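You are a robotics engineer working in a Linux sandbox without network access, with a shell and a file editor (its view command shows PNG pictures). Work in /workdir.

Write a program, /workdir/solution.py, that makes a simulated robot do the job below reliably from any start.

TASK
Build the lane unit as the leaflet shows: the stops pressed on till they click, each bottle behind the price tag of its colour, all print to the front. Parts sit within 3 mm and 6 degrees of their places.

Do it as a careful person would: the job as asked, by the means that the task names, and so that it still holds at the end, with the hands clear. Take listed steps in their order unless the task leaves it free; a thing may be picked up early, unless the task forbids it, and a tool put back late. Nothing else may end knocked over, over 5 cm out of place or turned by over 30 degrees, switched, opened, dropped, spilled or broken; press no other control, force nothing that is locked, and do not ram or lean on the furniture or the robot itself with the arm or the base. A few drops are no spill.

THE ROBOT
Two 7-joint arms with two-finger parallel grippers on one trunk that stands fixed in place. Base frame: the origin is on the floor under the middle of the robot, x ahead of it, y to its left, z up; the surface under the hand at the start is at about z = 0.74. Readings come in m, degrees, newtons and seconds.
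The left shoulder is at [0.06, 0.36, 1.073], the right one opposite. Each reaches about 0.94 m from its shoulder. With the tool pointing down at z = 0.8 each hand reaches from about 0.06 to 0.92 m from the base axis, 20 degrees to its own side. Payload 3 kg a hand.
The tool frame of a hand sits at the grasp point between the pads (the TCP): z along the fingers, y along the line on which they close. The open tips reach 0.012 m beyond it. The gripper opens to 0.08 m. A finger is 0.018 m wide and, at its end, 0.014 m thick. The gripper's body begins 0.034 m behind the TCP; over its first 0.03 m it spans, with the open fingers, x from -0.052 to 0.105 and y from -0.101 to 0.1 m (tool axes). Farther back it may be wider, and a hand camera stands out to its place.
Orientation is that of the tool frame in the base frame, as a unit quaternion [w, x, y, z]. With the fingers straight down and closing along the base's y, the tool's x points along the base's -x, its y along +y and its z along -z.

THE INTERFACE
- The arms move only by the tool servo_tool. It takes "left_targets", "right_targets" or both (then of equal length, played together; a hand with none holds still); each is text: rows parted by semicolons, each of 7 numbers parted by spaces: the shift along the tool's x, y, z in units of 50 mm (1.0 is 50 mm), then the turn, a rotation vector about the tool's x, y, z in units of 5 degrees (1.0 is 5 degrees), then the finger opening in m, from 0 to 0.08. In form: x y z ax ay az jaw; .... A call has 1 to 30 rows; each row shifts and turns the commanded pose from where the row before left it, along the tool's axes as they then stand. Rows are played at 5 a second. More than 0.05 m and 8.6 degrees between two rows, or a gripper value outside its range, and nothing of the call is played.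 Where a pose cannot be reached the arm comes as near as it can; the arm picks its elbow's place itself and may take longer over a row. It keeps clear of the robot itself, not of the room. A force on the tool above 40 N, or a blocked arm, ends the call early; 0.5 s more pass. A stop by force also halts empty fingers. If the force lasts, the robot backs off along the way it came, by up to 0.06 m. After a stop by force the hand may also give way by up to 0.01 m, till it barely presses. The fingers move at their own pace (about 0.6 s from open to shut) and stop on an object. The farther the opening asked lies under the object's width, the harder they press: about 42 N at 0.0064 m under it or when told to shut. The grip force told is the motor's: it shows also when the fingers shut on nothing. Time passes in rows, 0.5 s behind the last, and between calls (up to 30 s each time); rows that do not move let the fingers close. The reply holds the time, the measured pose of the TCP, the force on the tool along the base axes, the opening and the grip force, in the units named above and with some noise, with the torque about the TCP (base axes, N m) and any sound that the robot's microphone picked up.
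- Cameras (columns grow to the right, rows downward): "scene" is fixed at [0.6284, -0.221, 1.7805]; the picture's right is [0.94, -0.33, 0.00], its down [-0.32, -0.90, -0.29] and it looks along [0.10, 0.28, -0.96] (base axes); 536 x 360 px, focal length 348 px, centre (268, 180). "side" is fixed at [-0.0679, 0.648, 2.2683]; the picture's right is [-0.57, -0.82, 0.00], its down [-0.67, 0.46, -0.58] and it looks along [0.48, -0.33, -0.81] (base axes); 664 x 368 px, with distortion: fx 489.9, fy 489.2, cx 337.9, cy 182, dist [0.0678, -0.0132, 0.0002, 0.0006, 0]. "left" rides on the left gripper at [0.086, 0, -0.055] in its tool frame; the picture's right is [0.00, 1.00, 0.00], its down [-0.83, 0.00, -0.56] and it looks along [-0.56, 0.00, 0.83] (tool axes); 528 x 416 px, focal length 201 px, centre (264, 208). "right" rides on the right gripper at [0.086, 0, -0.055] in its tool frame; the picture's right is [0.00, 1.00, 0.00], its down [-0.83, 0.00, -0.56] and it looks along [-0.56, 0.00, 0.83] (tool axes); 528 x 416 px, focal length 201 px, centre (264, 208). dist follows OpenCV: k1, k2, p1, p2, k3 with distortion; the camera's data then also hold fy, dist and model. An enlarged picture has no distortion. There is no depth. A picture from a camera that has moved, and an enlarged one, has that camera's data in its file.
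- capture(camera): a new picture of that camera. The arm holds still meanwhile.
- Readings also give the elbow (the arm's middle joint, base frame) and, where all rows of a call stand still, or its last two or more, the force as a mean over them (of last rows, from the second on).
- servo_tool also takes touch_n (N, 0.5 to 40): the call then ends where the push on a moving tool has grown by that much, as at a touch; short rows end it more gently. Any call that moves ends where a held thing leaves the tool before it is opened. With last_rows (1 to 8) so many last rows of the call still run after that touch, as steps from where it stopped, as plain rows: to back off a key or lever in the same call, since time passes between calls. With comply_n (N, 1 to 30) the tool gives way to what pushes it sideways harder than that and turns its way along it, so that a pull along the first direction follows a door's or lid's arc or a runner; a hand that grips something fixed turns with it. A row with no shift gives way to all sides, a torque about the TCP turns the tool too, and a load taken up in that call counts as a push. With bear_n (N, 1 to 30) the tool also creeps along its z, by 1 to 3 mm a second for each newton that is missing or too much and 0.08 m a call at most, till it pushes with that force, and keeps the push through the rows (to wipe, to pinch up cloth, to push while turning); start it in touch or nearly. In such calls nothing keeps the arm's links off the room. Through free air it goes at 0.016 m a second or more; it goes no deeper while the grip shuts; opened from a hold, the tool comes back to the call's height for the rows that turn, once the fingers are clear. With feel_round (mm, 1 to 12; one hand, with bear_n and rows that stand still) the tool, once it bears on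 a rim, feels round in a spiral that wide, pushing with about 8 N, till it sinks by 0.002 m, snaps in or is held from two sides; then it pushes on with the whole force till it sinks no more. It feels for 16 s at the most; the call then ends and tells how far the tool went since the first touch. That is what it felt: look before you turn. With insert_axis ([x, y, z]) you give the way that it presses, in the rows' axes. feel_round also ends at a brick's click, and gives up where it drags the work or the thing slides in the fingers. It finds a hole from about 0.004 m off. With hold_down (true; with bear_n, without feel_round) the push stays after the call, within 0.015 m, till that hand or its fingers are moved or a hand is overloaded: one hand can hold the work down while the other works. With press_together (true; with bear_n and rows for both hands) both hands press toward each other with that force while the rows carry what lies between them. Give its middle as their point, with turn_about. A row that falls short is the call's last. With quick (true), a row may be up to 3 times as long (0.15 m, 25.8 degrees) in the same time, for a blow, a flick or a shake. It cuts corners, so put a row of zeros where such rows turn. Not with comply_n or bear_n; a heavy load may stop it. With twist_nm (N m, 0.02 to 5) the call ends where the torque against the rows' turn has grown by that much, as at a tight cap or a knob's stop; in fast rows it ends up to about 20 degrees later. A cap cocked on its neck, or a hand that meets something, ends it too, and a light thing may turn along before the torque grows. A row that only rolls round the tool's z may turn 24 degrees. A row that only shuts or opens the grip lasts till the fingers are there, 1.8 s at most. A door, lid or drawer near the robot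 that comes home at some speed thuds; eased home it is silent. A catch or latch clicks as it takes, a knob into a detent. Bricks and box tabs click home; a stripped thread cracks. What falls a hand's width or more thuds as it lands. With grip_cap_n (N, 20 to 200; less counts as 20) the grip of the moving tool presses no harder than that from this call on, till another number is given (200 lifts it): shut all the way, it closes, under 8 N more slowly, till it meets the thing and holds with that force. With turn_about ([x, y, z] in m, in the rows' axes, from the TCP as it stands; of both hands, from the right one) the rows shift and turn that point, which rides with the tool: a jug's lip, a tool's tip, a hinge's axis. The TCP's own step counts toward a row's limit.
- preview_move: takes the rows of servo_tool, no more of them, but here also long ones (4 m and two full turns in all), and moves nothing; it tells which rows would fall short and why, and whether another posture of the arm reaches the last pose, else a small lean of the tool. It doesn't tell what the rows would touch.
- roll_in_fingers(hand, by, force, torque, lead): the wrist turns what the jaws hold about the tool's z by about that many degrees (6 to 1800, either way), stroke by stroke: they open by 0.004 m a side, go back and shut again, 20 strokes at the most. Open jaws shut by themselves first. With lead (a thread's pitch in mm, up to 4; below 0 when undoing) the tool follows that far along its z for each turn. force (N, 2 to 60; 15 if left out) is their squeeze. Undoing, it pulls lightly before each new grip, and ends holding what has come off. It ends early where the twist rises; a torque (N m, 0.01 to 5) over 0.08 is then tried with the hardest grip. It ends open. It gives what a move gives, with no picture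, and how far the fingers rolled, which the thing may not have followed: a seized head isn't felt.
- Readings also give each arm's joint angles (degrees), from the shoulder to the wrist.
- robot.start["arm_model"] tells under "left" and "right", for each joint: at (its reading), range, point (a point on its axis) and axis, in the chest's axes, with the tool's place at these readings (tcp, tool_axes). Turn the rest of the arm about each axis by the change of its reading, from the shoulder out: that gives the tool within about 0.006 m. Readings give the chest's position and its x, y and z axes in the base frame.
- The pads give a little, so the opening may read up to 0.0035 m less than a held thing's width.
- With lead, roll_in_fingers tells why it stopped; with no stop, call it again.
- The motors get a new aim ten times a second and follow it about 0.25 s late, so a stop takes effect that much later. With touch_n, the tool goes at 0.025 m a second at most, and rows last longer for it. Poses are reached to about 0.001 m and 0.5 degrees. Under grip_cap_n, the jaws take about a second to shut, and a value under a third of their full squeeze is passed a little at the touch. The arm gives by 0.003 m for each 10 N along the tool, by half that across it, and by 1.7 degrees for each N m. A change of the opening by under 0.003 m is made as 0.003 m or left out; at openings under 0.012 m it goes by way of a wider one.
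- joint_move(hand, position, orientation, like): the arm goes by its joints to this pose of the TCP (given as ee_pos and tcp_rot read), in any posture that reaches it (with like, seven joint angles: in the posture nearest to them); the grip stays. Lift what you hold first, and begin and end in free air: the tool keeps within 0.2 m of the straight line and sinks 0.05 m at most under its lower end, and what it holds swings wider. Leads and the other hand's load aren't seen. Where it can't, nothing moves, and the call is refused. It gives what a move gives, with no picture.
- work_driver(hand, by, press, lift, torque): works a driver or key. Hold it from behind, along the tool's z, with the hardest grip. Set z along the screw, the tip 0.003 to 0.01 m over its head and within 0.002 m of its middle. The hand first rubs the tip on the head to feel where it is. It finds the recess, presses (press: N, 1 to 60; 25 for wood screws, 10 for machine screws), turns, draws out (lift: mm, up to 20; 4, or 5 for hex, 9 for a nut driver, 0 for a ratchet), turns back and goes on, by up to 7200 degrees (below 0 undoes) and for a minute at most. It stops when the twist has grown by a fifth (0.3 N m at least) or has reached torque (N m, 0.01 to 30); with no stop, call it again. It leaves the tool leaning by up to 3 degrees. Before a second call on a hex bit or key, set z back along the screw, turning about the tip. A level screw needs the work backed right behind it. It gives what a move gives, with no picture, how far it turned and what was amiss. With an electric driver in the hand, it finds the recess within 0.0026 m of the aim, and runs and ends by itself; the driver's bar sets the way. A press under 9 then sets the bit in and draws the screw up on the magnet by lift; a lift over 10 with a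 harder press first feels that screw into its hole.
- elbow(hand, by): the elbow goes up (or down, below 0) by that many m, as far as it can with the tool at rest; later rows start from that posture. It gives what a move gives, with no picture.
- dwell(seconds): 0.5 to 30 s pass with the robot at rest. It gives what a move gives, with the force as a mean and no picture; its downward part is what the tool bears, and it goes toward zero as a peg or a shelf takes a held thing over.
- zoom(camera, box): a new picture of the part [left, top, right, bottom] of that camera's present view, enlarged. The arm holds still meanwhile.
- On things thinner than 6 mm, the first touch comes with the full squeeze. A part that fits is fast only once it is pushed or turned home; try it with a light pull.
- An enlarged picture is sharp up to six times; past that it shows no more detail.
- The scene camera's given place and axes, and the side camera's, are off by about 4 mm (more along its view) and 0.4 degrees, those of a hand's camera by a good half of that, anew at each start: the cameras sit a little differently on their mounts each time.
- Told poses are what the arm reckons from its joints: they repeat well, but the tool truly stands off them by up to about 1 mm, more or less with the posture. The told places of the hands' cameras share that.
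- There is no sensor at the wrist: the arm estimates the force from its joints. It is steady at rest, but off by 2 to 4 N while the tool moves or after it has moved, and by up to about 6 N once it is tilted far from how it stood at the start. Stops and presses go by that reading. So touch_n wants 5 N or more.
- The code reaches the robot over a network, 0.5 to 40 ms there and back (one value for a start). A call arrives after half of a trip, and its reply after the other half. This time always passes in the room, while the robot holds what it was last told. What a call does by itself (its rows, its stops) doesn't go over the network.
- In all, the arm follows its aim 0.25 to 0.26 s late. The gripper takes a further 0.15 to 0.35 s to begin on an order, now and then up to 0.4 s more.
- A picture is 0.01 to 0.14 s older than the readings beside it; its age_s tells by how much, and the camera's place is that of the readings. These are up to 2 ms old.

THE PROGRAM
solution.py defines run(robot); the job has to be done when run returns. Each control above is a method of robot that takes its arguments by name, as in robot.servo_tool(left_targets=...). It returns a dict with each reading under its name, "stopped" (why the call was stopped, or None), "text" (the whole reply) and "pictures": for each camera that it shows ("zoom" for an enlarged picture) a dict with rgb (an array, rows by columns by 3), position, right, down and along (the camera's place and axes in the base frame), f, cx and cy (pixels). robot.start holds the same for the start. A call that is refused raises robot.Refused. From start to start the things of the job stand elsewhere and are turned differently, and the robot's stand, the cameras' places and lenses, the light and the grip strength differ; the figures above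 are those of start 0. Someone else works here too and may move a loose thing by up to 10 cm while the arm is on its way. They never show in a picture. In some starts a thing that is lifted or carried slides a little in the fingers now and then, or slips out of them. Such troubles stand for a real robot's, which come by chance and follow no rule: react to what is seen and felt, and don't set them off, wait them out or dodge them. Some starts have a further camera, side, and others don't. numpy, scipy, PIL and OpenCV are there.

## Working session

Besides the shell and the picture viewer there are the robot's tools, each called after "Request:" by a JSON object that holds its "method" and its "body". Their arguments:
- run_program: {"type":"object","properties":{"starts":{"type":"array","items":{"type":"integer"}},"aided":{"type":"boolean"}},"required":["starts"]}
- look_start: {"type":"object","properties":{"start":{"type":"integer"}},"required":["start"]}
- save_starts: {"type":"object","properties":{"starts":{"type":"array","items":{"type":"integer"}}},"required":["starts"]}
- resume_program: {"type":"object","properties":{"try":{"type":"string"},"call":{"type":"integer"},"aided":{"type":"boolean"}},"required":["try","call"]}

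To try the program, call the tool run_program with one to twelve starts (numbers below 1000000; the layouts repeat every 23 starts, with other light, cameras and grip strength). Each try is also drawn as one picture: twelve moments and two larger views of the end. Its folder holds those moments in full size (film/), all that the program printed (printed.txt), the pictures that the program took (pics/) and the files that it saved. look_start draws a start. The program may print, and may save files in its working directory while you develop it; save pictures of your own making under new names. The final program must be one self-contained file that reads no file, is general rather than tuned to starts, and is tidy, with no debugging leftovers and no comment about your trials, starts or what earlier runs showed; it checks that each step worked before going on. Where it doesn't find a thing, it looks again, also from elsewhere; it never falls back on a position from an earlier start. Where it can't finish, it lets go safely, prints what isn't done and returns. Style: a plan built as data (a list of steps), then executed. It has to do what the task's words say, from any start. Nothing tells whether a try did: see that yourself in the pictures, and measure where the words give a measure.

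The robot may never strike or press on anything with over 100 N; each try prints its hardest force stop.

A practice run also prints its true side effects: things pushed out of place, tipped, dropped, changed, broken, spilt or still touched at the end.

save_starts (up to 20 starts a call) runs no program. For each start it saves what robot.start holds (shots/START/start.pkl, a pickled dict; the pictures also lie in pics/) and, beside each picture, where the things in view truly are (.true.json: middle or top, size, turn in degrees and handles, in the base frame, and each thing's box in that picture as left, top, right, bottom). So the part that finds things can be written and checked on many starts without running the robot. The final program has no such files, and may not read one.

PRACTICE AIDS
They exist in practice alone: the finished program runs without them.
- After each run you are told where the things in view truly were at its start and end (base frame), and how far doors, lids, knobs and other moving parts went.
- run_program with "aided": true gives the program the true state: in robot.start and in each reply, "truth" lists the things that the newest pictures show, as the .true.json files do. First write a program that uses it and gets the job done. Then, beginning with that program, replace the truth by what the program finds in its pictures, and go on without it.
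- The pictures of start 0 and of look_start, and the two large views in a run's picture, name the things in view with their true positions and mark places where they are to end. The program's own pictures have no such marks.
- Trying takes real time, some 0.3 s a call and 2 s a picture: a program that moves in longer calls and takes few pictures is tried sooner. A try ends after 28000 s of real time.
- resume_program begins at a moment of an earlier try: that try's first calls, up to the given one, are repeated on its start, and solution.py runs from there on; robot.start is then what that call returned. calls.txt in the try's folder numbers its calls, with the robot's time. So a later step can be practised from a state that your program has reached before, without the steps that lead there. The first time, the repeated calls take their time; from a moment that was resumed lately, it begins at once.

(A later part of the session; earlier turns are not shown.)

```bash
cd /workdir && cat src/b_parts.py && cat src/c_vision.py
```

```text
# ---------------------------------------------------------------- the kit
# Each part has its origin in the middle of its foot; x points to its back, y to its left.

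FLOOR = 14.0
RACK_FLOOR = 6.0
LANES = {"left": 56.0, "middle": 0.0, "right": -56.0}
SLOTS = {"left": 84.0, "middle left": 28.0, "middle right": -28.0, "right": -84.0}


def pocket(x, y, depth, width, bottom, top, wall=3):
    x0, x1, y0, y1 = x - depth / 2, x + depth / 2, y - width / 2, y + width / 2
    return [box(*sides, bottom, top, 0.55) for sides in (
        (x0 - wall, x0, y0 - wall, y1 + wall), (x1, x1 + wall, y0 - wall, y1 + wall),
        (x0, x1, y0 - wall, y0), (x0, x1, y1, y1 + wall))]


def base_shape():
    solids = [box(-70, 70, -95, 95, 0, 1.1), box(-79, 79, -105, 105, 1.1, FLOOR, 1.0),
              *pocket(-41, 0, 5, 181, FLOOR, 24), *pocket(67.5, 0, 5, 181, FLOOR, 30)]
    for y in LANES.values():
        solids += [*pocket(-67, y, 8, 45, FLOOR, 22), box(5.6, 15.6, y - 5, y + 5, FLOOR, 22.5, 1.7)]
    for y, side in product(SLOTS.values(), (-4, 4)):
        solids.append(box(-35.5, 62, y + side - 1.5, y + side + 1.5, FLOOR, 24, 0.55))
    return Shape(solids, spacing=5)


def label_borders(front, low, high):
    """The borders of a label that runs along these points of a front face, from right to left."""
    pieces = [(p, q, unit(np.cross(Z, q - p))) for p, q in zip(front, front[1:])]
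    borders = [(p + z * Z, q + z * Z, face, inward) for p, q, face in pieces for z, inward in ((low, Z), (high, -Z))]
    for end, inner, face in (pieces[0], (pieces[-1][1], pieces[-1][0], pieces[-1][2])):
        borders.append((end + low * Z, end + high * Z, face, unit(inner - end)))
    return borders


def bottle_shape():
    turns = (np.arange(24) + 0.5) * np.pi / 12
    ring = np.stack([np.cos(turns), np.sin(turns)], axis=1)
    oval = ring / np.sum(np.abs(ring) ** 2.8, axis=1, keepdims=True) ** (1 / 2.8) * [13, 19]
    body, cap = Solid(oval, 0, 82, radius=2.5, smooth=True), Solid(0.99 * oval, 82, 102, radius=2.5, smooth=True)
    front = [np.array([-13 * (1 - abs(y / 19) ** 2.8) ** (1 / 2.8), y, 0]) for y in np.linspace(-15, 15, 7)]
    neck = [(p, q, side, Z) for p, q, side, _, _ in body.edges[1::3]]
    return Shape([body, cap], label_borders(front, 23.6, 73.8) + neck)


@dataclass
class Grip:
    axis: np.ndarray         # along which the jaws close
    width: float
    points: list             # the best first
    depth: float = 0.0       # how far beyond the TCP the points lie
    spare: bool = False      # only for a part that has fallen


@dataclass(eq=False)
class Kind:
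    shape: Shape
    contrast: tuple = (0, 0, 0)      # how it differs from its surroundings in lightness, red and blue
    grips: tuple = ()
    rests: tuple = ()        # turns from upright in which it may also come
    twins: tuple = ()        # axes of the half turns that leave its outline as it is
    rack: float = 0.0        # depth of the holder in which it comes
    rim: float = 0.0         # height of the walls that it passes on the way into its place
    play: tuple = (3, 0.15, 3, 0.3, 4, 0.3)      # how far it may be off between the pads, in the tool's axes
    label: tuple = (0, 0, 0)         # half width, bottom and top of the print on its front
    cap: float = np.inf      # the height above which it has another colour

    @cached_property
    def plain(self):
        """Which points of the skin have the part's own colour."""
        (points, normals), (half, low, high) = self.shape.skin, self.label
        _, y, z = points.T
        return (z < self.cap) & ~((normals[:, 0] < -0.5) & (np.abs(y) < half) & (z > low) & (z < high))


BASE = Kind(base_shape(), (1, 0, 3))
LEAFLET = Kind(Shape([Solid([(0, 0), (0, 4), (268, 159), (268, 155)], -220, 220, axis=1)], spacing=8), (1, 0, 2))
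STOP = Kind(Shape([box(-15, -11, -17, 17, 0, 60, 0.6), box(-11, 15, -15, 15, 0, 19, 1.0)]), (-1, 0, 0),
            (Grip(Y, 34, [(-13, 0, 54), (-13, 0, 57)]), Grip(Y, 30, [(6, 0, 13), (10, 0, 15)]),
             Grip(Y, 34, [(-13, 0, 44)], spare=True), Grip(X, 30, [(0, y, 11) for y in (0, 6, -6)], spare=True),
             Grip(X, 4, [(-13, 0, 50)], spare=True)),
            rests=(turn(Y, -90),), rim=8.5, play=(3, 0.3, 3, 1, 4, 3))
DIVIDER = Kind(Shape([Solid([(0, -48), (0, 48), (48, 48), (48, -14), (22, -48)], -2, 2, axis=1, radius=0.5)]),
               (1, 0, 2),
               (Grip(Y, 4, [(x, 0, z) for x in (0, 12, 24, 36) for z in (38, 43)]),
                Grip(Y, 4, [(38, 0, 24), (-36, 0, 14), (-22, 0, 28), (0, 0, 10), (36, 0, 10)], spare=True),
                *(Grip(Z, 48, [(x, 0, 24) for x in (16, 36, -4)], depth, True) for depth in (7, 11.5))),
               rack=10, rim=16)
TAG = Kind(Shape([box(-3.5, 3.5, -22, 22, 0, 34, 1.0)],
                 label_borders(np.outer([-19.6, 19.6], Y) - 3.5 * X, 10.4, 30.4)), (0, 0, 0),
           (Grip(X, 7, [(0, 0, 26), (0, 0, 29), (0, 0, 32)]), Grip(Y, 44, [(0, 0, 24), (0, 0, 28)]),
            Grip(X, 7, [(0, 0, 7), (0, 14, 17), (0, -14, 17)], spare=True), Grip(Z, 34, [(0, 0, 17)], 10, True),
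            *(Grip(Y, 44, [(0, 0, 17)], depth, True) for depth in (10, 14))),
           twins=(X, Y, Z), rack=8, rim=8, play=(3, 0.2, 3, 0.5, 4, 1), label=(19, 10.5, 30))
FENCE = Kind(Shape([box(-2, 2, -90, 90, 0, 36, 0.5)]), (1, -2, 2),
             (Grip(X, 4, [(0, 0, 28), (0, 0, 31), (0, 0, 34), (0, -78, 27), (0, 78, 27)]),
              Grip(X, 4, [(0, y, z) for y in (40, -40, 78, -78) for z in (27, 10)], spare=True),
              *(Grip(Z, 36, [(0, y, 18) for y in (45, -45, 0, 75, -75)], depth, True) for depth in (7, 11.5))),
             twins=(X, Y, Z), rack=12, rim=10)
BOARD = Kind(Shape([box(-2, 2, -90, 90, 0, 150, 0.5)], spacing=5), (0, -1, 0),
             (Grip(X, 4, [(0, y, 136) for y in (0, 20, -20, 40, -40, 60, -60, 76, -76)]),
              Grip(X, 4, [(0, y, z) for y in (76, -76) for z in (100, 60, 14)] + [(0, 0, 14)], spare=True)),
             twins=(Z,), rack=24, rim=16, label=(70, 112, 130))
BOTTLE = Kind(bottle_shape(), (0, 0, 0),
              (Grip(Y, 38, [(0, 0, 90)]), Grip(X, 26, [(0, 0, 90)]),
               *(Grip(axis, width, [(0, 0, z) for z in (70, 50)], 4, True) for axis, width in ((Y, 38), (X, 26)))),
              twins=(X, Y, Z), rim=60, play=(3, 0.5, 3, 2, 4, 6), label=(13, 25, 72), cap=82)

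# Bounds on log lightness, log red/green and log blue/green, each against the table top.
COLOURS = {
    "table": ((-0.7, 0.6), (-0.1, 0.1), (-0.2, 0.07)),
    "slate": ((-1.0, 0.45), (-0.24, 0.02), (0.15, 0.8)),
    "black": ((-9.0, -0.5), (-0.4, 0.1), (0.02, 0.8)),
    "white": ((-0.2, 9.0), (-0.15, 0.08), (0.06, 0.35)),
    "pale blue": ((-0.7, 9.0), (-0.55, -0.15), (0.08, 0.7)),
    "teal": ((-9.0, 0.3), (-9.0, -0.45), (-0.15, 9.0)),
    "green": ((-9.0, 0.5), (-9.0, -0.28), (-9.0, -0.28)),
    "yellow": ((-3.0, 9.0), (-0.08, 0.38), (-9.0, -0.48)),
    "orange": ((-3.0, 9.0), (0.36, 9.0), (-9.0, -0.3)),
}


@dataclass(eq=False)
class Thing:
    kind: Kind
    colour: str
    pose: np.ndarray = None      # None while it is not known where it is
    was: np.ndarray = None       # its last pose before it was lost
    seat: np.ndarray = None      # its pose on the base, once it is built in
    sunk: float = 0.0            # how much of its foot a rack hides
    faced: bool = False          # whether it is known which way round its print is

    @property
    def shape(self):
        return self.kind.shape

    @property
    def middle(self):
        return apply(self.pose, self.shape.middle)

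    @property
    def corners(self):
        return apply(self.pose, self.shape.corners)

    def lose(self):
        self.was = self.was if self.pose is None else self.pose
        self.pose, self.seat, self.sunk, self.faced = None, None, 0.0, False


def bodies(things):
    return [(thing.shape, thing.pose) for thing in things]


# ---------------------------------------------------------------- the hand, in the tool frame

@lru_cache(maxsize=None)
def hand_shape(opening):
    solids = [Solid([(-34, -18), (-34, 18), (-60, 22), (-60, -22)], -101, 101, axis=1),
              Solid([(-60, -22), (-60, 22), (-90, 32), (-110, 32), (-110, -32), (-90, -32)], -101, 101, axis=1),
              box(-52, -22, -22, 22, -86, -42), box(76, 108, -15, 15, -82, -47),
              Solid([(-100, 22), (-80, 22), (-62, 80), (-82, 90)], -10, 10, axis=1),
              Solid([(48 * np.cos(a), 48 * np.sin(a)) for a in np.arange(8) * np.pi / 4], -270, -110)]
    for side in (-1, 1):
        for outline, half in (([(0, 12), (14, 12), (15, -6), (0, -6)], 9),
                              ([(0, -6), (15, -6), (26, -24), (26, -34), (0, -34)], 10.5)):
            solids.append(Solid([(side * (opening / 2 + y), z) for y, z in outline], -half, half, axis=0))
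    return Shape(solids, spacing=4)


def finger_lines(opening):
    """Points on the edges of pads and palm, with their directions and the side that is lighter."""
    lines = [(np.array([17, -40, -35.04]), np.array([17, 40, -35.04]), 0 * Z, 16)]
    for side, (start, end, light) in product((-1, 1), (
            ((8.96, 9.49, -4), (8.96, 9.49, 8), Y), ((7.5, 3, 11.02), (7.5, 8.5, 11.02), Z),
            ((-8.75, 1.5, -5.23), (-8.75, 6.5, -5.23), -Z), ((-7, 8.02, -5.8), (7, 8.05, -5.8), Y))):
        mirror = np.array([1, side, 1])
        lines.append(((start + opening / 2 * Y) * mirror, (end + opening / 2 * Y) * mirror, light * mirror, 8))
    rows = [[*point, *unit(end - start), *light]
            for start, end, light, count in lines for point in np.linspace(start, end, count)]
    return np.split(np.array(rows), 3, axis=1)


# ---------------------------------------------------------------- pictures

def camera_pose(data):
    T = shift(1000 * np.asarray(data["position"]))
    T[:3, :3] = Rotation.from_matrix(np.array([data[axis] for axis in ("right", "down", "along")]).T).as_matrix()
    return T


def tones(rgb):
    log = np.log(np.maximum(rgb, 0) + 4)
    return np.stack([log.mean(-1), log[..., 0] - log[..., 1], log[..., 2] - log[..., 1]], axis=-1)


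class Picture:
    def __init__(self, data, pose, hands=(), table_tone=None):
        self.rgb = cv2.GaussianBlur(data["rgb"].astype(np.float32), (0, 0), 0.7)
        self.size = np.array(self.rgb.shape[1::-1])
        self.f, self.centre = data["f"], np.array([data["cx"], data["cy"]])
        self.pose, self.hands, self.table_tone = pose, list(hands), table_tone
        self.masks = {}

    @property
    def eye(self):
        return self.pose[:3, 3]

    def pixels(self, points):
        local = (points - self.eye) @ self.pose[:3, :3]
        return local[..., :2] / np.maximum(local[..., 2:], 1.0) * self.f + self.centre

    def grain(self, points):
        """The size of a pixel at these points."""
        return np.maximum((points - self.eye) @ self.pose[:3, 2], 1.0) / self.f

    def at_height(self, pixels, z):
        ray = np.insert((pixels - self.centre) / self.f, 2, 1.0, axis=-1) @ self.pose[:3, :3].T
        return self.eye + ray * (z - self.eye[2]) / np.minimum(ray[..., 2:], -1e-3)

    def sample(self, image, points):
        uv = (self.pixels(points) - 0.5).astype(np.float32).reshape(len(points), -1, 2)
        values = cv2.remap(image, uv, None, cv2.INTER_LINEAR, borderMode=cv2.BORDER_REPLICATE)
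        return values.reshape(points.shape[:-1] + image.shape[2:])

    def shows(self, points, others=()):
        """Which points lie in the picture with neither a hand nor one of the other things before them."""
        uv = self.pixels(points)
        seen = np.all((uv > 3) & (uv < self.size - 3), axis=1)
        blinds = [(shape, pose, 1.5) for shape, pose in self.hands] + [(t.shape, t.pose, 0.0) for t in others]
        for shape, pose, grow in blinds:
            back = inv(pose)
            eye, local = apply(back, self.eye), apply(back, points)
            ray = unit(local - eye)
            near = seen & (np.linalg.norm(np.cross(ray, shape.middle - eye), axis=1) < shape.extent + 2)
            if near.any():
                hidden = shape.hides(eye, local[near], grow)
                seen[near] = ~hidden[:, shape.gaps(eye[None])[0] > 10].any(axis=1)
        return seen

    def mask(self, colour):
        """How well each pixel has this colour, from 0 to 1."""
        if colour not in self.masks:
            tone = tones(self.rgb) - self.table_tone
            low, high = np.array(COLOURS[colour]).T
            inside = np.minimum((tone - low) / (0.06 + 0.5 * np.abs(low)), (high - tone) / (0.06 + 0.3 * np.abs(high)))
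            self.masks[colour] = np.clip(0.5 + inside.min(axis=-1), 0, 1).astype(np.float32)
        return self.masks[colour]

    def covered(self, shapes):
        """The pixels that these shapes cover."""
        mask = np.zeros(self.size[::-1], np.uint8)
        for shape, pose in shapes:
            for solid in shape.solids:
                corners = apply(pose, solid.corners)
                if np.min((corners - self.eye) @ self.pose[:3, 2]) > 10:
                    hull = cv2.convexHull(self.pixels(corners).astype(np.int32))
                    cv2.polylines(cv2.fillConvexPoly(mask, hull, 1), [hull], True, 1, 4)
        return mask > 0

    def blobs(self, thing, others):
        """Middles and areas of the patches of a thing's colour that no hand or other thing accounts for."""
        mask = ((self.mask(thing.colour) > 0.5) & ~self.covered(self.hands + bodies(others))).astype(np.uint8)
        mask = cv2.morphologyEx(mask, cv2.MORPH_OPEN, np.ones((2, 2), np.uint8))
        _, _, stats, middles = cv2.connectedComponentsWithStats(cv2.dilate(mask, np.ones((3, 3), np.uint8)))
        return middles[1:], stats[1:, cv2.CC_STAT_AREA]

    def evidence(self, thing, others):
        """How much each pixel speaks for (up to 1) or against (down to -1) the thing being there."""
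        gain = 2 * self.mask(thing.colour) - 1
        gain[self.covered(bodies(t for t in others if t.kind is not BASE)) & (gain < 0)] *= 0.4
        gain[self.covered(self.hands + bodies(t for t in others if t.colour == thing.colour or t.kind is LEAFLET))] = 0
        gain[[0, -1]], gain[:, [0, -1]] = 0, 0
        return gain


def outline(picture, thing, pose, others=(), outer=False):
    """A thing's visible contour: points, normals, directions and the length that each point stands for."""
    shape, eye = thing.shape, apply(inv(pose), picture.eye)
    index, points, normals = shape.contour(eye)
    keep = picture.shows(apply(pose, points), others) & (points[:, 2] > thing.sunk - 1)
    if outer:
        beyond = points + 1.5 * normals
        keep &= shape.printed[index] | ~shape.hides(eye, 2 * beyond - eye).any(axis=1)
        if thing.kind is BOTTLE:
            keep &= shape.owner[index] == 0
    R = pose[:3, :3].T
    return apply(pose, points[keep]), normals[keep] @ R, shape.tangents[index[keep]] @ R, shape.span[index[keep]]


def likeness(pictures, thing, pose, others=(), shifts=np.zeros((1, 3)), margin=0.0):
    """For each shift of the pose, the length of contour with the thing's colour only inside; and the whole length."""
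    matched, length = np.zeros(len(shifts)), 0.0
    for picture in pictures:
        points, normals, _, spans = outline(picture, thing, pose, others, outer=True)
        if len(points):
            step = np.maximum(1.2 * picture.grain(points), max(margin, 1.0))[:, None] * normals
            mask, points = picture.mask(thing.colour), points + shifts[:, None]
            matched += (picture.sample(mask, points - step) - picture.sample(mask, points + step)) @ spans
            length += spans.sum()
    return matched, length


def search(pictures, thing, poses, shifts, others=(), margin=0.0):
    """Each pose at its best shift, with its evidence; the best first."""
    trials = []
    for pose in poses:
        matched, length = likeness(pictures, thing, pose, others, shifts, margin)
        trials.append((matched.max() - 0.15 * length, shift(shifts[matched.argmax()]) @ pose))
    return sorted(trials, key=lambda trial: -trial[0])


def tumble(pictures, gains, kind, places, floor):
    """Poses in any attitude near these places, by how much evidence their silhouettes cover; the best first."""
    random, shape = np.random.default_rng(0), kind.shape
    points, normals = (values[kind.plain][:200] for values in shape.skin)

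    def rated(R, middles):
        middles[:, 2] = np.maximum(middles[:, 2], floor - (R[:, 2] @ (shape.corners - shape.middle).T).min(1))
        spots, outward = (points - shape.middle) @ R.mT + middles[:, None], normals @ R.mT
        return sum(np.sum(picture.sample(gain, spots) * np.maximum(outward @ unit(picture.eye - middles)[..., None], 0)[..., 0], 1)
                   for picture, gain in zip(pictures, gains))

    R, middles = Rotation.random(2000, rng=random).as_matrix(), random.choice(places, 2000)
    scores = rated(R, middles)
    for count, rounds, size in ((2000, 3, 25), (600, 12, 15), (200, 30, 8), (60, 60, 3)):
        R, middles, scores = (values[np.argsort(-scores)[:count]] for values in (R, middles, scores))
        for _ in range(rounds):
            steps = random.normal(0, size, (count, 6)) * random.random((count, 1))
            turned = Rotation.from_rotvec(steps[:, :3], degrees=True).as_matrix() @ R
            moved = middles + steps[:, 3:] * shape.extent / 80
            better = (new := rated(turned, moved)) > scores
            R[better], middles[better], scores[better] = turned[better], moved[better], new[better]
    return [shift(middles[k]) @ turn(Rotation.from_matrix(R[k]).as_rotvec(degrees=True)) @ shift(-shape.middle)
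            for k in np.argsort(-scores)]


def grid(reach, step, a=X, b=Y):
    line = np.arange(-reach, reach + step / 2, step)
    return np.array([u * a + v * b for u, v in product(line, line)])


def edge_offsets(picture, points, normals, tangents, reach, strength, image):
    """How far along each normal the clearest edge lies, and how clear it is."""
    step = 0.5 * picture.grain(points)
    count = int(np.clip(reach / np.median(step), 3, 60))
    ticks = np.arange(-count - 2, count + 3)
    along = np.array([-2, 0, 2])[:, None] * (step[:, None] * tangents)[:, None, None]
    across = ticks[:, None, None] * (step[:, None] * normals)[:, None, None]
    profile = picture.sample(image, points[:, None, None] + across + along).mean(axis=2)
    slope, trust = strength(profile[:, :-2], profile[:, 2:])
    before, here, after = slope[:, :-2], slope[:, 1:-1], slope[:, 2:]
    peaks = np.where((here >= before) & (here > after) & (here > 0), (slope * trust)[:, 1:-1], 0.0)
    pick = np.arange(len(points)), np.argmax(peaks * np.exp(-2 * (ticks[2:-2] / count) ** 2), axis=1)
    fine = 0.5 * (before - after)[pick] / np.minimum((before - 2 * here + after)[pick], -1e-6)
    return (ticks[2:-2][pick[1]] + np.clip(fine, -1, 1)) * step, peaks[pick]


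def thing_edges(picture, thing, others, reach, rough):
    """Contour points, their normals, the offsets of the edges seen there, how clear those are, and lengths."""
    points, normals, tangents, spans = outline(picture, thing, thing.pose, others, outer=rough)
    if not len(points):
        return points, normals, spans, spans, spans

    def strength(inner, outer):
        fall = inner - outer
        if rough:
            return 6 * fall[..., 3], 1.0
        expected = ((tones(inner[..., :3]) - tones(outer[..., :3])) @ thing.kind.contrast > 0) | (fall[..., 3] > 0.1)
        return np.linalg.norm(fall[..., :3], axis=-1) / 8, np.where(expected, 1.0, 0.2)

    image = np.dstack([picture.rgb, picture.mask(thing.colour)])
    offsets, clear = edge_offsets(picture, points, normals, tangents, reach, strength, image)
    return points, normals, offsets, np.clip(clear - 0.2, 0, 1), spans


def edge_support(pictures, thing, others):
    """How much of a thing's contour lies on edges in the pictures; and how much of it is in view."""
    matched, length = 0.0, 0.0
    for picture in pictures:
        points, _, offsets, clear, spans = thing_edges(picture, thing, others, 1.5, False)
        matched += np.sum(spans * clear * np.exp(-(offsets / (0.4 + 0.6 * picture.grain(points))) ** 2))
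        length += spans.sum()
    return np.array([matched, length])


def support(pictures, thing, others):
    """The same by edges and by colour."""
    matched, length = likeness(pictures, thing, thing.pose, others)
    return (edge_support(pictures, thing, others) + [matched[0], length]) / 2


class Freedom:
    """Lets the pose of a thing or picture move about a hinge frame, by about so many mm and degrees."""

    def __init__(self, item, hinge, sigma):
        self.item, self.hinge, self.sigma = item, hinge, np.array(sigma, float)
        self.start, self.change = item.pose, np.zeros(6)

    def rates(self, points, normals):
        normals = normals @ self.hinge[:3, :3]
        return np.hstack([normals, np.radians(np.cross(apply(inv(self.hinge), points), normals))])

    def move(self, change):
        self.change = change
        self.item.pose = self.hinge @ shift(change[:3]) @ turn(change[3:]) @ inv(self.hinge) @ self.start


def adjust(freedoms, rates, offsets, weights, scale):
    """One robust least-squares step of all freedoms."""
    prior = np.concatenate([f.sigma for f in freedoms]) ** -2.0
    now = np.concatenate([f.change for f in freedoms])
    step = np.zeros(len(now))
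    for widen in (3, 2, 1.5, 1, 1):
        weighted = rates.T * (weights / (1 + ((offsets - rates @ step) / (scale * widen)) ** 2) ** 2)
        step = np.linalg.solve(weighted @ rates + np.diag(prior), weighted @ offsets - prior * now)
    for freedom, change in zip(freedoms, (now + step).reshape(-1, 6)):
        freedom.move(change)


def fit(freedoms, pictures, scene, reaches=(2.0, 1.2, 0.8), rough=False):
    """Moves things and cameras till the things' contours lie on the edges in the pictures."""
    things = [f.item for f in freedoms if isinstance(f.item, Thing)]
    for reach in reaches:
        rows = []
        for thing, picture in product(things, pictures):
            others = [t for t in scene if t is not thing]
            points, normals, offsets, clear, spans = thing_edges(picture, thing, others, reach, rough)
            weights = clear * spans / 6 / (0.15 + 0.4 * picture.grain(points)) ** 2
            rates = [f.rates(points, normals) * (int(f.item is thing) - int(f.item is picture)) for f in freedoms]
            rows.append(np.column_stack([*rates, offsets, weights, reach / 2 + 0.4 * picture.grain(points)]))
        rows = np.vstack(rows)
        adjust(freedoms, rows[:, :-3], *rows[:, -3:].T)


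def calibrate(picture, opening):
    """Corrects a hand camera's pose in its tool frame by the fingers that it sees."""
    points, tangents, light = finger_lines(opening)
    signed = light.any(axis=1)
    freedom = Freedom(picture, picture.pose, (1.5, 1.5, 3.0, 0.25, 0.25, 0.25))

    def strength(inner, outer):
        rise = (outer - inner).mean(axis=-1)
        return np.where(signed[:, None], rise, np.abs(rise)), 1.0

    for reach in (6, 4, 3, 2, 1, 0.6, 0.5):
        normals = unit(np.cross(tangents, points - picture.eye))
        normals *= np.where(np.sum(normals * light, axis=1) < 0, -1, 1)[:, None]
        offsets, clear = edge_offsets(picture, points, normals, tangents, reach, strength, picture.rgb)
        weights = np.clip(clear / 4 - 0.3, 0, 1) / max(0.12, reach / 6) ** 2
        adjust([freedom], -freedom.rates(points, normals), offsets, weights, reach / 2)
    return np.mean((np.abs(offsets) < 0.2) & (weights > 0))
```

```bash
cd /workdir && cat src/d_scene.py src/e_arm.py src/f_plan.py
```

```text
# ---------------------------------------------------------------- what stands where

class Scene:
    """The things on the table, as the pictures have shown them."""

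    def __init__(self, table):
        self.table = table
        self.base, self.leaflet = Thing(BASE, "slate"), Thing(LEAFLET, "white")
        self.parts = [Thing(BOARD, "teal"), Thing(FENCE, "pale blue"),
                      *(Thing(kind, colour) for kind in (BOTTLE, TAG) for colour in ("orange", "yellow", "green")),
                      *(Thing(STOP, "black") for _ in LANES), *(Thing(DIVIDER, "white") for _ in SLOTS)]
        self.racks = {}
        self.top = np.zeros((0, 2), np.float32)

    def known(self, *but):
        for part in self.parts:
            if part.seat is not None and part not in but and self.base.pose is not None:
                part.pose = self.base.pose @ part.seat
        return [t for t in (self.base, self.leaflet, *self.parts) if t.pose is not None and t not in but]

    def obstacles(self, *but):
        return [(t.shape, t.pose) for t in self.known(*but)] + list(self.racks.values())

    def note_rack(self, part):
        """Keeps the holder that a part stands in as an obstacle."""
        (x, y, _), top = part.shape.high, part.sunk
        shape = Shape([box(-x - 5, x + 5, -y - 5, y + 5, 0, top), box(-x - 14, x + 14, -y - 22, y + 22, -RACK_FLOOR, 0)])
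        self.racks[part] = (shape, part.pose)

    def find_top(self, picture):
        """Adds what a picture shows of the table top to its outline."""
        spots = grid(900, 10) + [300, 0, self.table]
        bare = picture.shows(spots) & (picture.sample(picture.mask("table"), spots) > 0.5)
        side = round(np.sqrt(len(spots)))
        bare = cv2.morphologyEx(bare.reshape(side, side).astype(np.uint8), cv2.MORPH_OPEN, np.ones((3, 3), np.uint8))
        patches = cv2.connectedComponents(bare)[1].ravel()
        if patches.any():
            largest = spots[patches == 1 + np.bincount(patches)[1:].argmax(), :2].astype(np.float32)
            self.top = cv2.convexHull(np.vstack([self.top, largest]))[:, 0]

    def margin(self, where):
        """How far a place lies from the edge of the table."""
        return cv2.pointPolygonTest(self.top, (float(where[0]), float(where[1])), True) if len(self.top) else 0.0

    def find_leaflet(self, pictures):
        behind = self.base.pose[:3, 3] + 230 * X
        poses = [shift(behind + y * Y) @ turn(Z, yaw) for y, yaw in product((-200, 0, 200), range(-36, 37, 4))]
        self.leaflet.pose = None
        score, pose = search(pictures, self.leaflet, poses, grid(144, 12), self.known(), 9)[0]
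        if score > 100:
            self.leaflet.pose = pose
            fit([self.sliding(self.leaflet)], pictures, self.known(), (12, 8, 5), rough=True)
        return score

    def on_table(self, thing, rest, yaw, where):
        pose = turn(Z, yaw) @ rest
        lift = self.table - apply(pose, thing.shape.corners)[:, 2].min() + (RACK_FLOOR if thing.sunk else 0)
        return shift(*(where - apply(pose, thing.shape.middle))[:2], lift) @ pose

    def sliding(self, thing, slack=10.0):
        return Freedom(thing, shift(thing.middle), (slack, slack, 0.3, 0.05, 0.05, slack))

    def refine(self, thing, pictures):
        """Fits a resting thing to the pictures and gives its support there."""
        others = self.known(thing)
        fit([self.sliding(thing)], pictures, others, (6, 4, 2.5), rough=True)
        fit([self.sliding(thing, 3)], pictures, others)
        return support(pictures, thing, others)

    def seeds(self, thing, pictures):
        """Places on the table where a patch of the right colour and size is unaccounted for."""
        sides = np.sort(thing.shape.high - thing.shape.low)
        found = []
        for picture in pictures:
            for pixel, area in zip(*picture.blobs(thing, self.known(thing))):
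                where = picture.at_height(pixel, self.table + min(thing.shape.middle[2], 75))
                area = area * picture.grain(where) ** 2
                sized = 0.4 * min(sides[0], 26) * sides[1] < area < 4 * sides[1] * sides[2]
                if sized and self.margin(where) > 0:
                    found.append((area, where))
        return [where for _, where in sorted(found, key=lambda item: -item[0])[:6]]

    def find(self, thing, pictures, seeds=None):
        """Looks for a thing in the pictures, standing or lying and turned any way."""
        kind, others = thing.kind, self.known(thing)
        reach = 12 + kind.shape.extent / 4
        step = max(2.5, reach / 8)
        stances = [(np.eye(4), max(kind.rack - RACK_FLOOR, 0))] + [(rest, 0) for rest in kind.rests]
        trials = []
        for where, (rest, thing.sunk) in product(self.seeds(thing, pictures) if seeds is None else seeds, stances):
            poses = [self.on_table(thing, rest, yaw, where) for yaw in range(-90, 270, 10)]
            trials += [(*trial, thing.sunk)
                       for trial in search(pictures, thing, poses, grid(reach, step), others, 0.5 * step)]
        tried, best = [], (0.0, 0.0, None, 0)
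        for _, pose, sunk in sorted(trials, key=lambda trial: -trial[0]):
            if len(tried) < 6 and all(angle(pose, other) > 25 or distance(pose, other) > 15 for other in tried):
                tried.append(pose)
                thing.pose, thing.sunk = pose, sunk
                matched, length = self.refine(thing, pictures)
                if matched - 0.35 * length > best[0] and length > 2.5 * kind.shape.extent:
                    best = (matched - 0.35 * length, matched / length, thing.pose, sunk)
        _, share, thing.pose, thing.sunk = best
        thing.faced = not kind.label
        if thing.pose is not None:
            self.face(thing, pictures)
            if thing.sunk:
                self.note_rack(thing)
        return share

    def check(self, thing, pictures):
        """Makes sure that a loose thing in view is where it was, or finds where it is now."""
        before = thing.pose
        matched, length = self.refine(thing, pictures)
        if length < 2 * thing.shape.extent:
            thing.pose = before
        elif matched < 0.45 * length:
            self.find(thing, pictures)
        else:
            self.face(thing, pictures)

    def register(self, pictures):
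        """Fits the base to the pictures, and the further cameras to the first; gives these freedoms."""
        base, others = self.base, self.known(self.base)
        expected, cameras = base.pose, [picture.pose for picture in pictures]
        best = (0.42, None)
        for offset in sorted(grid(5, 5), key=np.linalg.norm):
            base.pose = shift(offset) @ expected
            freedoms = [Freedom(base, shift(base.middle), (10, 10, 0.7, 0.1, 0.1, 5))]
            for picture, picture.pose, slack in zip(pictures, cameras, (0.1, 1.0)):
                freedoms.append(Freedom(picture, picture.tool, (slack, slack, slack, 0.2, 0.2, 0.2)))
            fit(freedoms, pictures, others, (3.0, 2.0, 1.5, 1.0))
            matched, length = edge_support(pictures, base, others)
            best = max(best, (matched / max(length, 300), freedoms), key=lambda item: item[0])
            if best[0] > 0.62:
                break
        base.pose = expected
        for freedom in best[1] or ():
            freedom.move(freedom.change)
        return best[1]

    def in_hand(self, thing, pictures, freedoms):
        """Fits a held part, which may have slid between the pads."""
        tool, expected, others = pictures[0].tool, thing.pose, self.known(thing)
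        pivots = [tool @ turn(Y, pivot) @ inv(tool) @ expected for pivot in range(-30, 31, 5)]
        slid = search(pictures, thing, pivots, grid(16, 2, tool[:3, 0], tool[:3, 2]), others)
        trials = []
        for thing.pose, bonus in ((expected, 0.08), (expected, 0.0), (slid[0][1], 0.0), (slid[1][1], 0.0)):
            if not bonus:
                fit([Freedom(thing, tool, thing.kind.play)], pictures, others, (4, 2.5), rough=True)
            fit([Freedom(thing, tool, thing.kind.play)], pictures, others, (2.5, 1.5, 1.0))
            matched, length = support(pictures, thing, others)
            trials.append((matched - (0.3 - bonus) * length, thing.pose))
        thing.pose = max(trials, key=lambda trial: trial[0])[1]
        fit([*freedoms, Freedom(thing, tool, thing.kind.play)], pictures, self.known(), (1.0, 0.7, 0.6))

    def face(self, thing, pictures):
        """Tells a thing's printed front from its plain back, if one of them is seen well enough."""
        if thing.faced:
            return
        half, low, high = thing.kind.label
        patch = np.array([(thing.shape.low[0], y, z) for y, z in
                          product(np.linspace(-half, half, 12), np.linspace(low, high, 8))])
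        best = (0.2, None)
        for picture, pose in product(pictures, (thing.pose, thing.pose @ turn(Z, 180))):
            points = apply(pose, patch)
            seen = picture.shows(points, self.known(thing))
            view = unit(thing.middle - picture.eye) @ pose[:3, 0] * seen.mean()
            if view > best[0]:
                printed = picture.sample(picture.mask(thing.colour), points[seen]).mean() < 0.8
                best = (view, pose if printed else pose @ turn(Z, 180))
        if best[1] is not None:
            thing.pose, thing.faced = best[1], True


# ---------------------------------------------------------------- one arm and its camera

DOWN = turn(Y, 180)
MOUNT = shift(86, 0, -55) @ turn(Y, -34.22) @ turn(Z, 90)
WRIST, WRIST_OFFSET, REACH = 207.0, 88.0, 714.0


class Trouble(Exception):
    """A step did not go as planned."""


class Blocked(Trouble):
    """A hand cannot get where it should."""


class Arm:
    def __init__(self, robot, name):
        self.robot, self.name, self.side = robot, name, 1 if name == "left" else -1
        model = robot.start["arm_model"][name]
        self.shoulder = 1000 * (np.array(robot.start["chest position"]) + model["point"][0])
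        self.twists = np.add(model["range"][-1], (12, -12))
        self.clicked = False
        self.read(robot.start)
        self.jaw = round(self.opening)
        self.told_mount = inv(self.pose) @ camera_pose(robot.start["pictures"][name])
        self.told_mount[:3, :3] = MOUNT[:3, :3]
        self.mount, self.table_tone, self.other = MOUNT, None, None
        self.load, self.grip = None, None
        self.aside = shift(500, self.side * 420, 1050) @ DOWN

    def read(self, reply):
        w, x, y, z = reply[f"{self.name}_tcp_rot"]
        self.pose = shift(1000 * np.array(reply[f"{self.name}_ee_pos"]))
        self.pose[:3, :3] = Rotation.from_quat([x, y, z, w]).as_matrix()
        self.opening = 1000 * reply[f"{self.name}_opening"]
        self.force = np.array(reply[f"{self.name}_ft_force"])
        self.reply = reply
        self.clicked |= any(sound in reply.get("text", "").partition("heard:")[2] for sound in ("snap", "click"))

    @property
    def hand(self):
        return hand_shape(round(self.opening)), self.pose

    def posture(self, poses):
        """How far the wrist is from the shoulder, and the angle of the last joint, at these tool poses."""
        to_shoulder = np.einsum("...ji,...j->...i", poses[..., :3, :3], self.shoulder - poses[..., :3, 3])
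        x, y, z = np.moveaxis(to_shoulder, -1, 0)
        twist = (self.side * np.degrees(np.arctan2(y, x)) - self.twists.mean() + 180) % 360 - 180 + self.twists.mean()
        return np.hypot(z + WRIST, np.hypot(x, y) - WRIST_OFFSET), twist

    def strain(self, poses):
        """A price for holding the tool so; infinite where the arm cannot."""
        stretch, twist = self.posture(poses)
        lean = np.degrees(np.arccos(np.clip(-poses[..., 2, 2], -1, 1)))
        price = (np.maximum(stretch - 660, 0) / 12) ** 2 + (lean / 25) ** 2 + (twist / 70) ** 2
        possible = (stretch < REACH) & (stretch > 280) & (twist > self.twists[0]) & (twist < self.twists[1])
        return np.where(possible, price, np.inf)

    def play(self, rows, **options):
        """Plays rows of shifts and turns; gives the reason if they were cut short."""
        for first in range(0, len(rows), 30):
            text = ";".join(" ".join(f"{v:.5f}" for v in (*row[:3] / 50, *row[3:] / 5, self.jaw / 1000))
                            for row in rows[first:first + 30])
            reply = self.robot.servo_tool(**{f"{self.name}_targets": text}, **options)
            self.read(reply)
            self.other.read(reply)
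            if self.load:
                self.load.pose = self.pose @ self.grip
                if self.opening < 1.5 or "left the tool" in (reply["stopped"] or ""):
                    self.load.pose, self.load = None, None
                    raise Trouble("the part slipped out of the fingers")
            if reply["stopped"]:
                return reply["stopped"]
            if "out of reach" in reply["text"] and first + 30 < len(rows):
                return "it fell short"
        return None

    @staticmethod
    def rows(path, step):
        rows, last = [], path[0]
        for start, goal in zip(path, path[1:]):
            count = int(max(distance(start, goal) / step, angle(start, goal) / 8)) + 1
            for k in range(count):
                pose = between(start, goal, (k + 1) / count)
                rows.append([*(inv(last) @ pose)[:3, 3], *rotvec(inv(last) @ pose)])
                last = pose
        return np.array(rows)

    def follow(self, path, step=40.0):
        stopped = self.play(self.rows([self.pose, *path], step))
        if stopped:
            raise Trouble(f"the {self.name} arm was stopped: {stopped}")
        if distance(self.pose, path[-1]) > 15:
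            raise Blocked(f"the {self.name} arm did not get there")

    def settle(self, goal, tolerance, error=None, tries=6):
        """Corrects the tool's pose till the error is within the tolerance."""
        for _ in range(tries):
            if (error() if error else distance(self.pose, goal) + angle(self.pose, goal)) < tolerance:
                return
            self.follow([goal], 15)

    def feel(self, goal, force, step=5.0):
        """Moves toward a pose till the tool meets this force; tells whether it did."""
        if self.play(self.rows([self.pose, goal], step), touch_n=force):
            return True
        held_up = self.pose[2, 3] - goal[2, 3] > 2.5 and "out of reach" not in self.reply["text"]
        if held_up:
            self.play(self.rows([goal, self.pose], 15))
        return held_up

    def press(self, force):
        """Pushes straight down with this force and eases off."""
        self.feel(raised(self.pose, -0.9 * force), force, 2.5)

    def set_jaw(self, opening):
        self.jaw = round(float(np.clip(opening, 0, 80)))
        self.play(np.zeros((1, 6)))

    def rest(self):
        reply = self.robot.dwell(seconds=0.5)
        self.read(reply)
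        self.other.read(reply)

    def snap(self, box=None):
        if box is None:
            return self.robot.capture(camera=self.name)["pictures"][self.name]
        return self.robot.zoom(camera=self.name, box=[int(v) for v in box])["pictures"]["zoom"]

    def calibrate(self):
        """Finds from the open fingers how the camera sits on the hand; tells whether that worked."""
        picture = Picture(self.snap((132, 180, 396, 388)), MOUNT)
        if calibrate(picture, self.opening) < 0.6:
            return False
        self.mount = picture.pose
        return True

    def look(self, points=None):
        """A picture from the hand, enlarged to hold just these points."""
        box, view = None, self.robot.start["pictures"][self.name]
        if points is not None:
            whole = Picture(view, self.pose @ self.mount)
            uv = np.clip(whole.pixels(points), 0, whole.size)
            size = whole.size * np.clip(1.1 * np.max(np.ptp(uv, axis=0) / whole.size), 1 / 6, 1)
            corner = np.clip((uv.min(0) + uv.max(0) - size) / 2, 0, whole.size - size)
            box = (*corner, *corner + size)
        data = self.snap(box)
        self.pose = camera_pose(data) @ inv(self.told_mount)
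        picture = Picture(data, self.pose @ self.mount, [self.hand, self.other.hand], self.table_tone)
        picture.tool = self.pose
        return picture

    def viewing(self, target, azimuth, elevation, reach):
        """The tool pose from which the camera sees a point clear of the fingers; azimuth 0 looks ahead."""
        eye = target - reach * apply(turn(Z, azimuth) @ turn(Y, elevation), X)
        return shift(eye) @ turn(Z, azimuth) @ turn(Y, elevation - 65) @ DOWN @ shift(-MOUNT[:3, 3])


# ---------------------------------------------------------------- grasps and ways

DETOUR = 25.0


def clearance(shape, pose, obstacles, limit=20.0):
    for other, at in obstacles:
        T = inv(at) @ pose
        corners = apply(T, shape.corners)
        if np.all(corners.min(0) < other.high + limit) and np.all(corners.max(0) > other.low - limit):
            limit = shape.nearest(apply(inv(T), other.wire), other.nearest(apply(T, shape.wire), limit))
    return limit


@dataclass(eq=False)
class Grasp:
    pose: np.ndarray         # of the tool, in the part's frame
    width: float
    price: float


@lru_cache(maxsize=None)
def grasps_of(kind):
    found = []
    for axis, width, points in kind.grips:
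        for (rank, point), lean, flip in product(enumerate(points), range(-120, 121, 5), (0, 180)):
            pose = shift(point) @ turn(axis, lean) @ turn(Z, flip + 90 * axis[0]) @ DOWN
            if clearance(hand_shape(width + 6), pose, [(kind.shape, np.eye(4))], 3) > 2.5:
                found.append(Grasp(pose, width, 0.6 * rank))
    return found


@dataclass(eq=False)
class Stand:
    """A part's pose where it is taken or let go."""
    pose: np.ndarray
    spare: tuple             # by how much the jaws may be wider than the part there; the best first
    price: float = 0.0
    final: bool = True

    def __post_init__(self):
        self.rooms = {}


@dataclass
class Move:
    price: float
    arm: Arm
    grasp: Grasp
    start: Stand
    end: Stand


class Planner:
    def __init__(self, scene, arms):
        self.scene, self.arms = scene, arms

    def gap(self, shape, pose, obstacles, limit=20.0):
        return clearance(shape, pose, obstacles, min(limit, apply(pose, shape.corners)[:, 2].min() - self.scene.table))

    def room(self, thing, stand, grasp):
        """A price for the tightness of a grasp on its way straight down, and the jaws' opening for it."""
        if grasp not in stand.rooms:
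            obstacles, best = self.scene.obstacles(thing), (np.inf, 0)
            for rank, spare in enumerate(stand.spare):
                opening, gap = max(grasp.width + spare, 12), 6.0
                for height in (0, 12, 30, 60):
                    if gap > 1.2:
                        gap = self.gap(hand_shape(opening), raised(stand.pose @ grasp.pose, height), obstacles, gap)
                if gap > 1.2:
                    best = min(best, (rank + 0.4 * (6 - gap) ** 2, opening))
                if gap > 5 or gap < -8:
                    break
            stand.rooms[grasp] = best
        return stand.rooms[grasp]

    def direct(self, thing, starts, ends, arms=None, grasps=None):
        """The cheapest way to take a part from one of the starts to one of the ends with a single grasp."""
        grasps = grasps or grasps_of(thing.kind)
        poses, corners = np.array([g.pose for g in grasps]), hand_shape(40).corners
        options = []
        for arm, start, end in product(arms or self.arms, starts, ends):
            prices = np.array([g.price for g in grasps]) + start.price + end.price
            for stand in (start, end):
                tools = stand.pose @ poses
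                prices += (arm.strain(tools) + arm.strain(raised(tools, 40))) / 2
                prices += max(0, -arm.side * stand.pose[1, 3]) / 25
                prices[(tools[:, 2, :3] @ corners.T).min(1) + tools[:, 2, 3] < self.scene.table + 1.2] = np.inf
            options += [Move(prices[k], arm, grasps[k], start, end) for k in np.flatnonzero(np.isfinite(prices))]
        best = None
        for move in sorted(options, key=lambda move: move.price):
            if best and move.price >= best.price:
                break
            for stand in sorted((move.start, move.end), key=lambda stand: -len(stand.rooms)):
                if np.isfinite(move.price):
                    move.price += self.room(thing, stand, move.grasp)[0]
            if move.price < (best.price if best else np.inf):
                best = move
        return best

    def starts(self, thing):
        """Where a part is taken: as it stands, or tipped within the play of its rack."""
        tips = (-2.2, 2.2) if thing.sunk and thing.kind is BOARD else ()
        return [Stand(thing.pose, (20, 12, 7)),
                *(Stand(thing.pose @ turn_about(thing.sunk / 2 * Z, tip * Y), (24,), 3.0) for tip in tips)]

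    def free_poses(self, thing):
        """For clear places on the table near the robot, the upright poses that a part could take there."""
        others = self.scene.obstacles(thing)
        spots = grid(400, 40) + [620, 0, self.scene.table]
        prices = np.linalg.norm(spots - thing.middle, axis=1) + 2 * np.abs(spots[:, 0] - 620)
        for spot in spots[np.argsort(prices)[:150]]:
            poses = [pose for pose in (shift(spot) @ turn(Z, yaw) for yaw in range(-180, 180, 20))
                     if min(map(self.scene.margin, apply(pose, thing.shape.corners)[::3])) > 35
                     and clearance(thing.shape, pose, others, 26) > 25]
            if poses:
                yield poses

    def route(self, thing, goal):
        """The next move on a part's way to its goal, and the price of the whole way.

        Where no grasp suits both ends, the part is first stood on the table to be taken anew.
        """
        starts, ends = self.starts(thing), [Stand(goal, (8, 5))]
        if thing.kind is FENCE:
            ends.append(Stand(goal @ turn(Z, 180), (8, 5)))
        best = self.direct(thing, starts, ends)
        total = best.price if best else np.inf
        if total < DETOUR + 15 or thing.kind is BOARD or not self.direct(thing, starts, starts):
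            return best, total
        tips = (0,) if thing.pose[2, 2] > 0.9 else (0, -8, -15)
        for count, poses in zip(range(12), self.free_poses(thing)):
            if count >= 2 and np.isfinite(total):
                break
            for pose in poses:
                onward = self.direct(thing, [Stand(pose, (20, 12))], ends)
                if onward and onward.price + DETOUR < total:
                    stands = [Stand(pose @ turn_about(thing.shape.low[0] * X, tip * Y), (16,), -tip / 4, False)
                              for tip in tips]
                    move = self.direct(thing, starts, stands)
                    if move and move.price + onward.price + DETOUR < total:
                        best, total = move, move.price + onward.price + DETOUR
        return best, total

    @staticmethod
    def aloft(arm, pose, height):
        """The pose at another height, drawn in as far as the arm's reach demands."""
        pose = raised(pose, height - pose[2, 3])
        inward = unit((arm.shoulder - pose[:3, 3]) * [1, 1, 0])
        return next((T for T in (shift(k * inward) @ pose for k in range(0, 200, 2)) if arm.posture(T)[0] < REACH), pose)

    def way_gap(self, arm, pose, obstacles):
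        gap = self.gap(hand_shape(max(arm.jaw, round(arm.opening))), pose, obstacles)
        return self.gap(arm.load.shape, pose @ arm.grip, obstacles, gap) if arm.load else gap

    def way(self, arm, goal):
        """Tool poses that lead to the goal over everything on the table."""
        start, obstacles = arm.pose, self.scene.obstacles(arm.load) + [arm.other.hand]
        tight = [self.way_gap(arm, pose, obstacles) - 1 for pose in (start, goal)]

        def clear(path):
            poses = np.array([between(a, b, part) for a, b in zip([start, *path], path)
                              for part in np.linspace(0, 1, 2 + int(distance(a, b) / 15 + angle(a, b) / 8))[1:]])
            stretch, twist = arm.posture(poses)
            if stretch.max() > REACH + 3 or twist.min() < arm.twists[0] - 5 or twist.max() > arm.twists[1] + 5:
                return False
            return all(self.way_gap(arm, pose, obstacles) >= min(
                15, *(gap + 0.1 * max(0, distance(pose, end) - 30) for gap, end in zip(tight, (start, goal))))
                for pose in poses)

        middle = (start[:3, 3] + goal[:3, 3]) / 2
        heading = np.degrees(np.arctan2(*(middle - arm.shoulder)[1::-1]))
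        twist = (arm.posture(start)[1] + arm.posture(goal)[1]) / 2
        upright = shift(middle) @ turn(Z, heading + arm.side * twist) @ DOWN
        for extra in (0, 30, 60, 100, 150, 210):
            height = max(start[2, 3], goal[2, 3]) + extra
            for via in ([], [upright], [shift(-90 * X) @ upright]):
                path = [*(self.aloft(arm, pose, height) for pose in (start, *via, goal)), goal]
                if clear(path):
                    return path
        raise Blocked(f"the {arm.name} hand has no clear way")

    def post(self, arm, target, tool, opening):
        """A pose from which an arm watches the other one at work on the target, well clear of it."""
        working = [(hand_shape(opening), raised(tool, height)) for height in (0, 60, 120)]
        obstacles = working + self.scene.obstacles(arm.other.load)
        best = (-np.inf, None)
        for azimuth, reach, elevation in product((55, 40, 70, 25), (380, 450, 520), (40, 30)):
            pose = arm.viewing(target, -arm.side * azimuth, elevation, reach)
            gap = self.gap(hand_shape(80), pose, obstacles, 70)
            if np.isfinite(arm.strain(pose)) and gap > 40:
                eye = apply(inv(tool), apply(pose, MOUNT[:3, 3]))
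                hidden = hand_shape(opening).hides(eye, apply(inv(tool), target + grid(40, 20))).any(axis=1).mean()
                merit = gap - abs(azimuth - 55) / 2 - reach / 10 + elevation / 2 - 60 * hidden
                best = max(best, (merit, pose), key=lambda item: item[0])
        return best[1]
```

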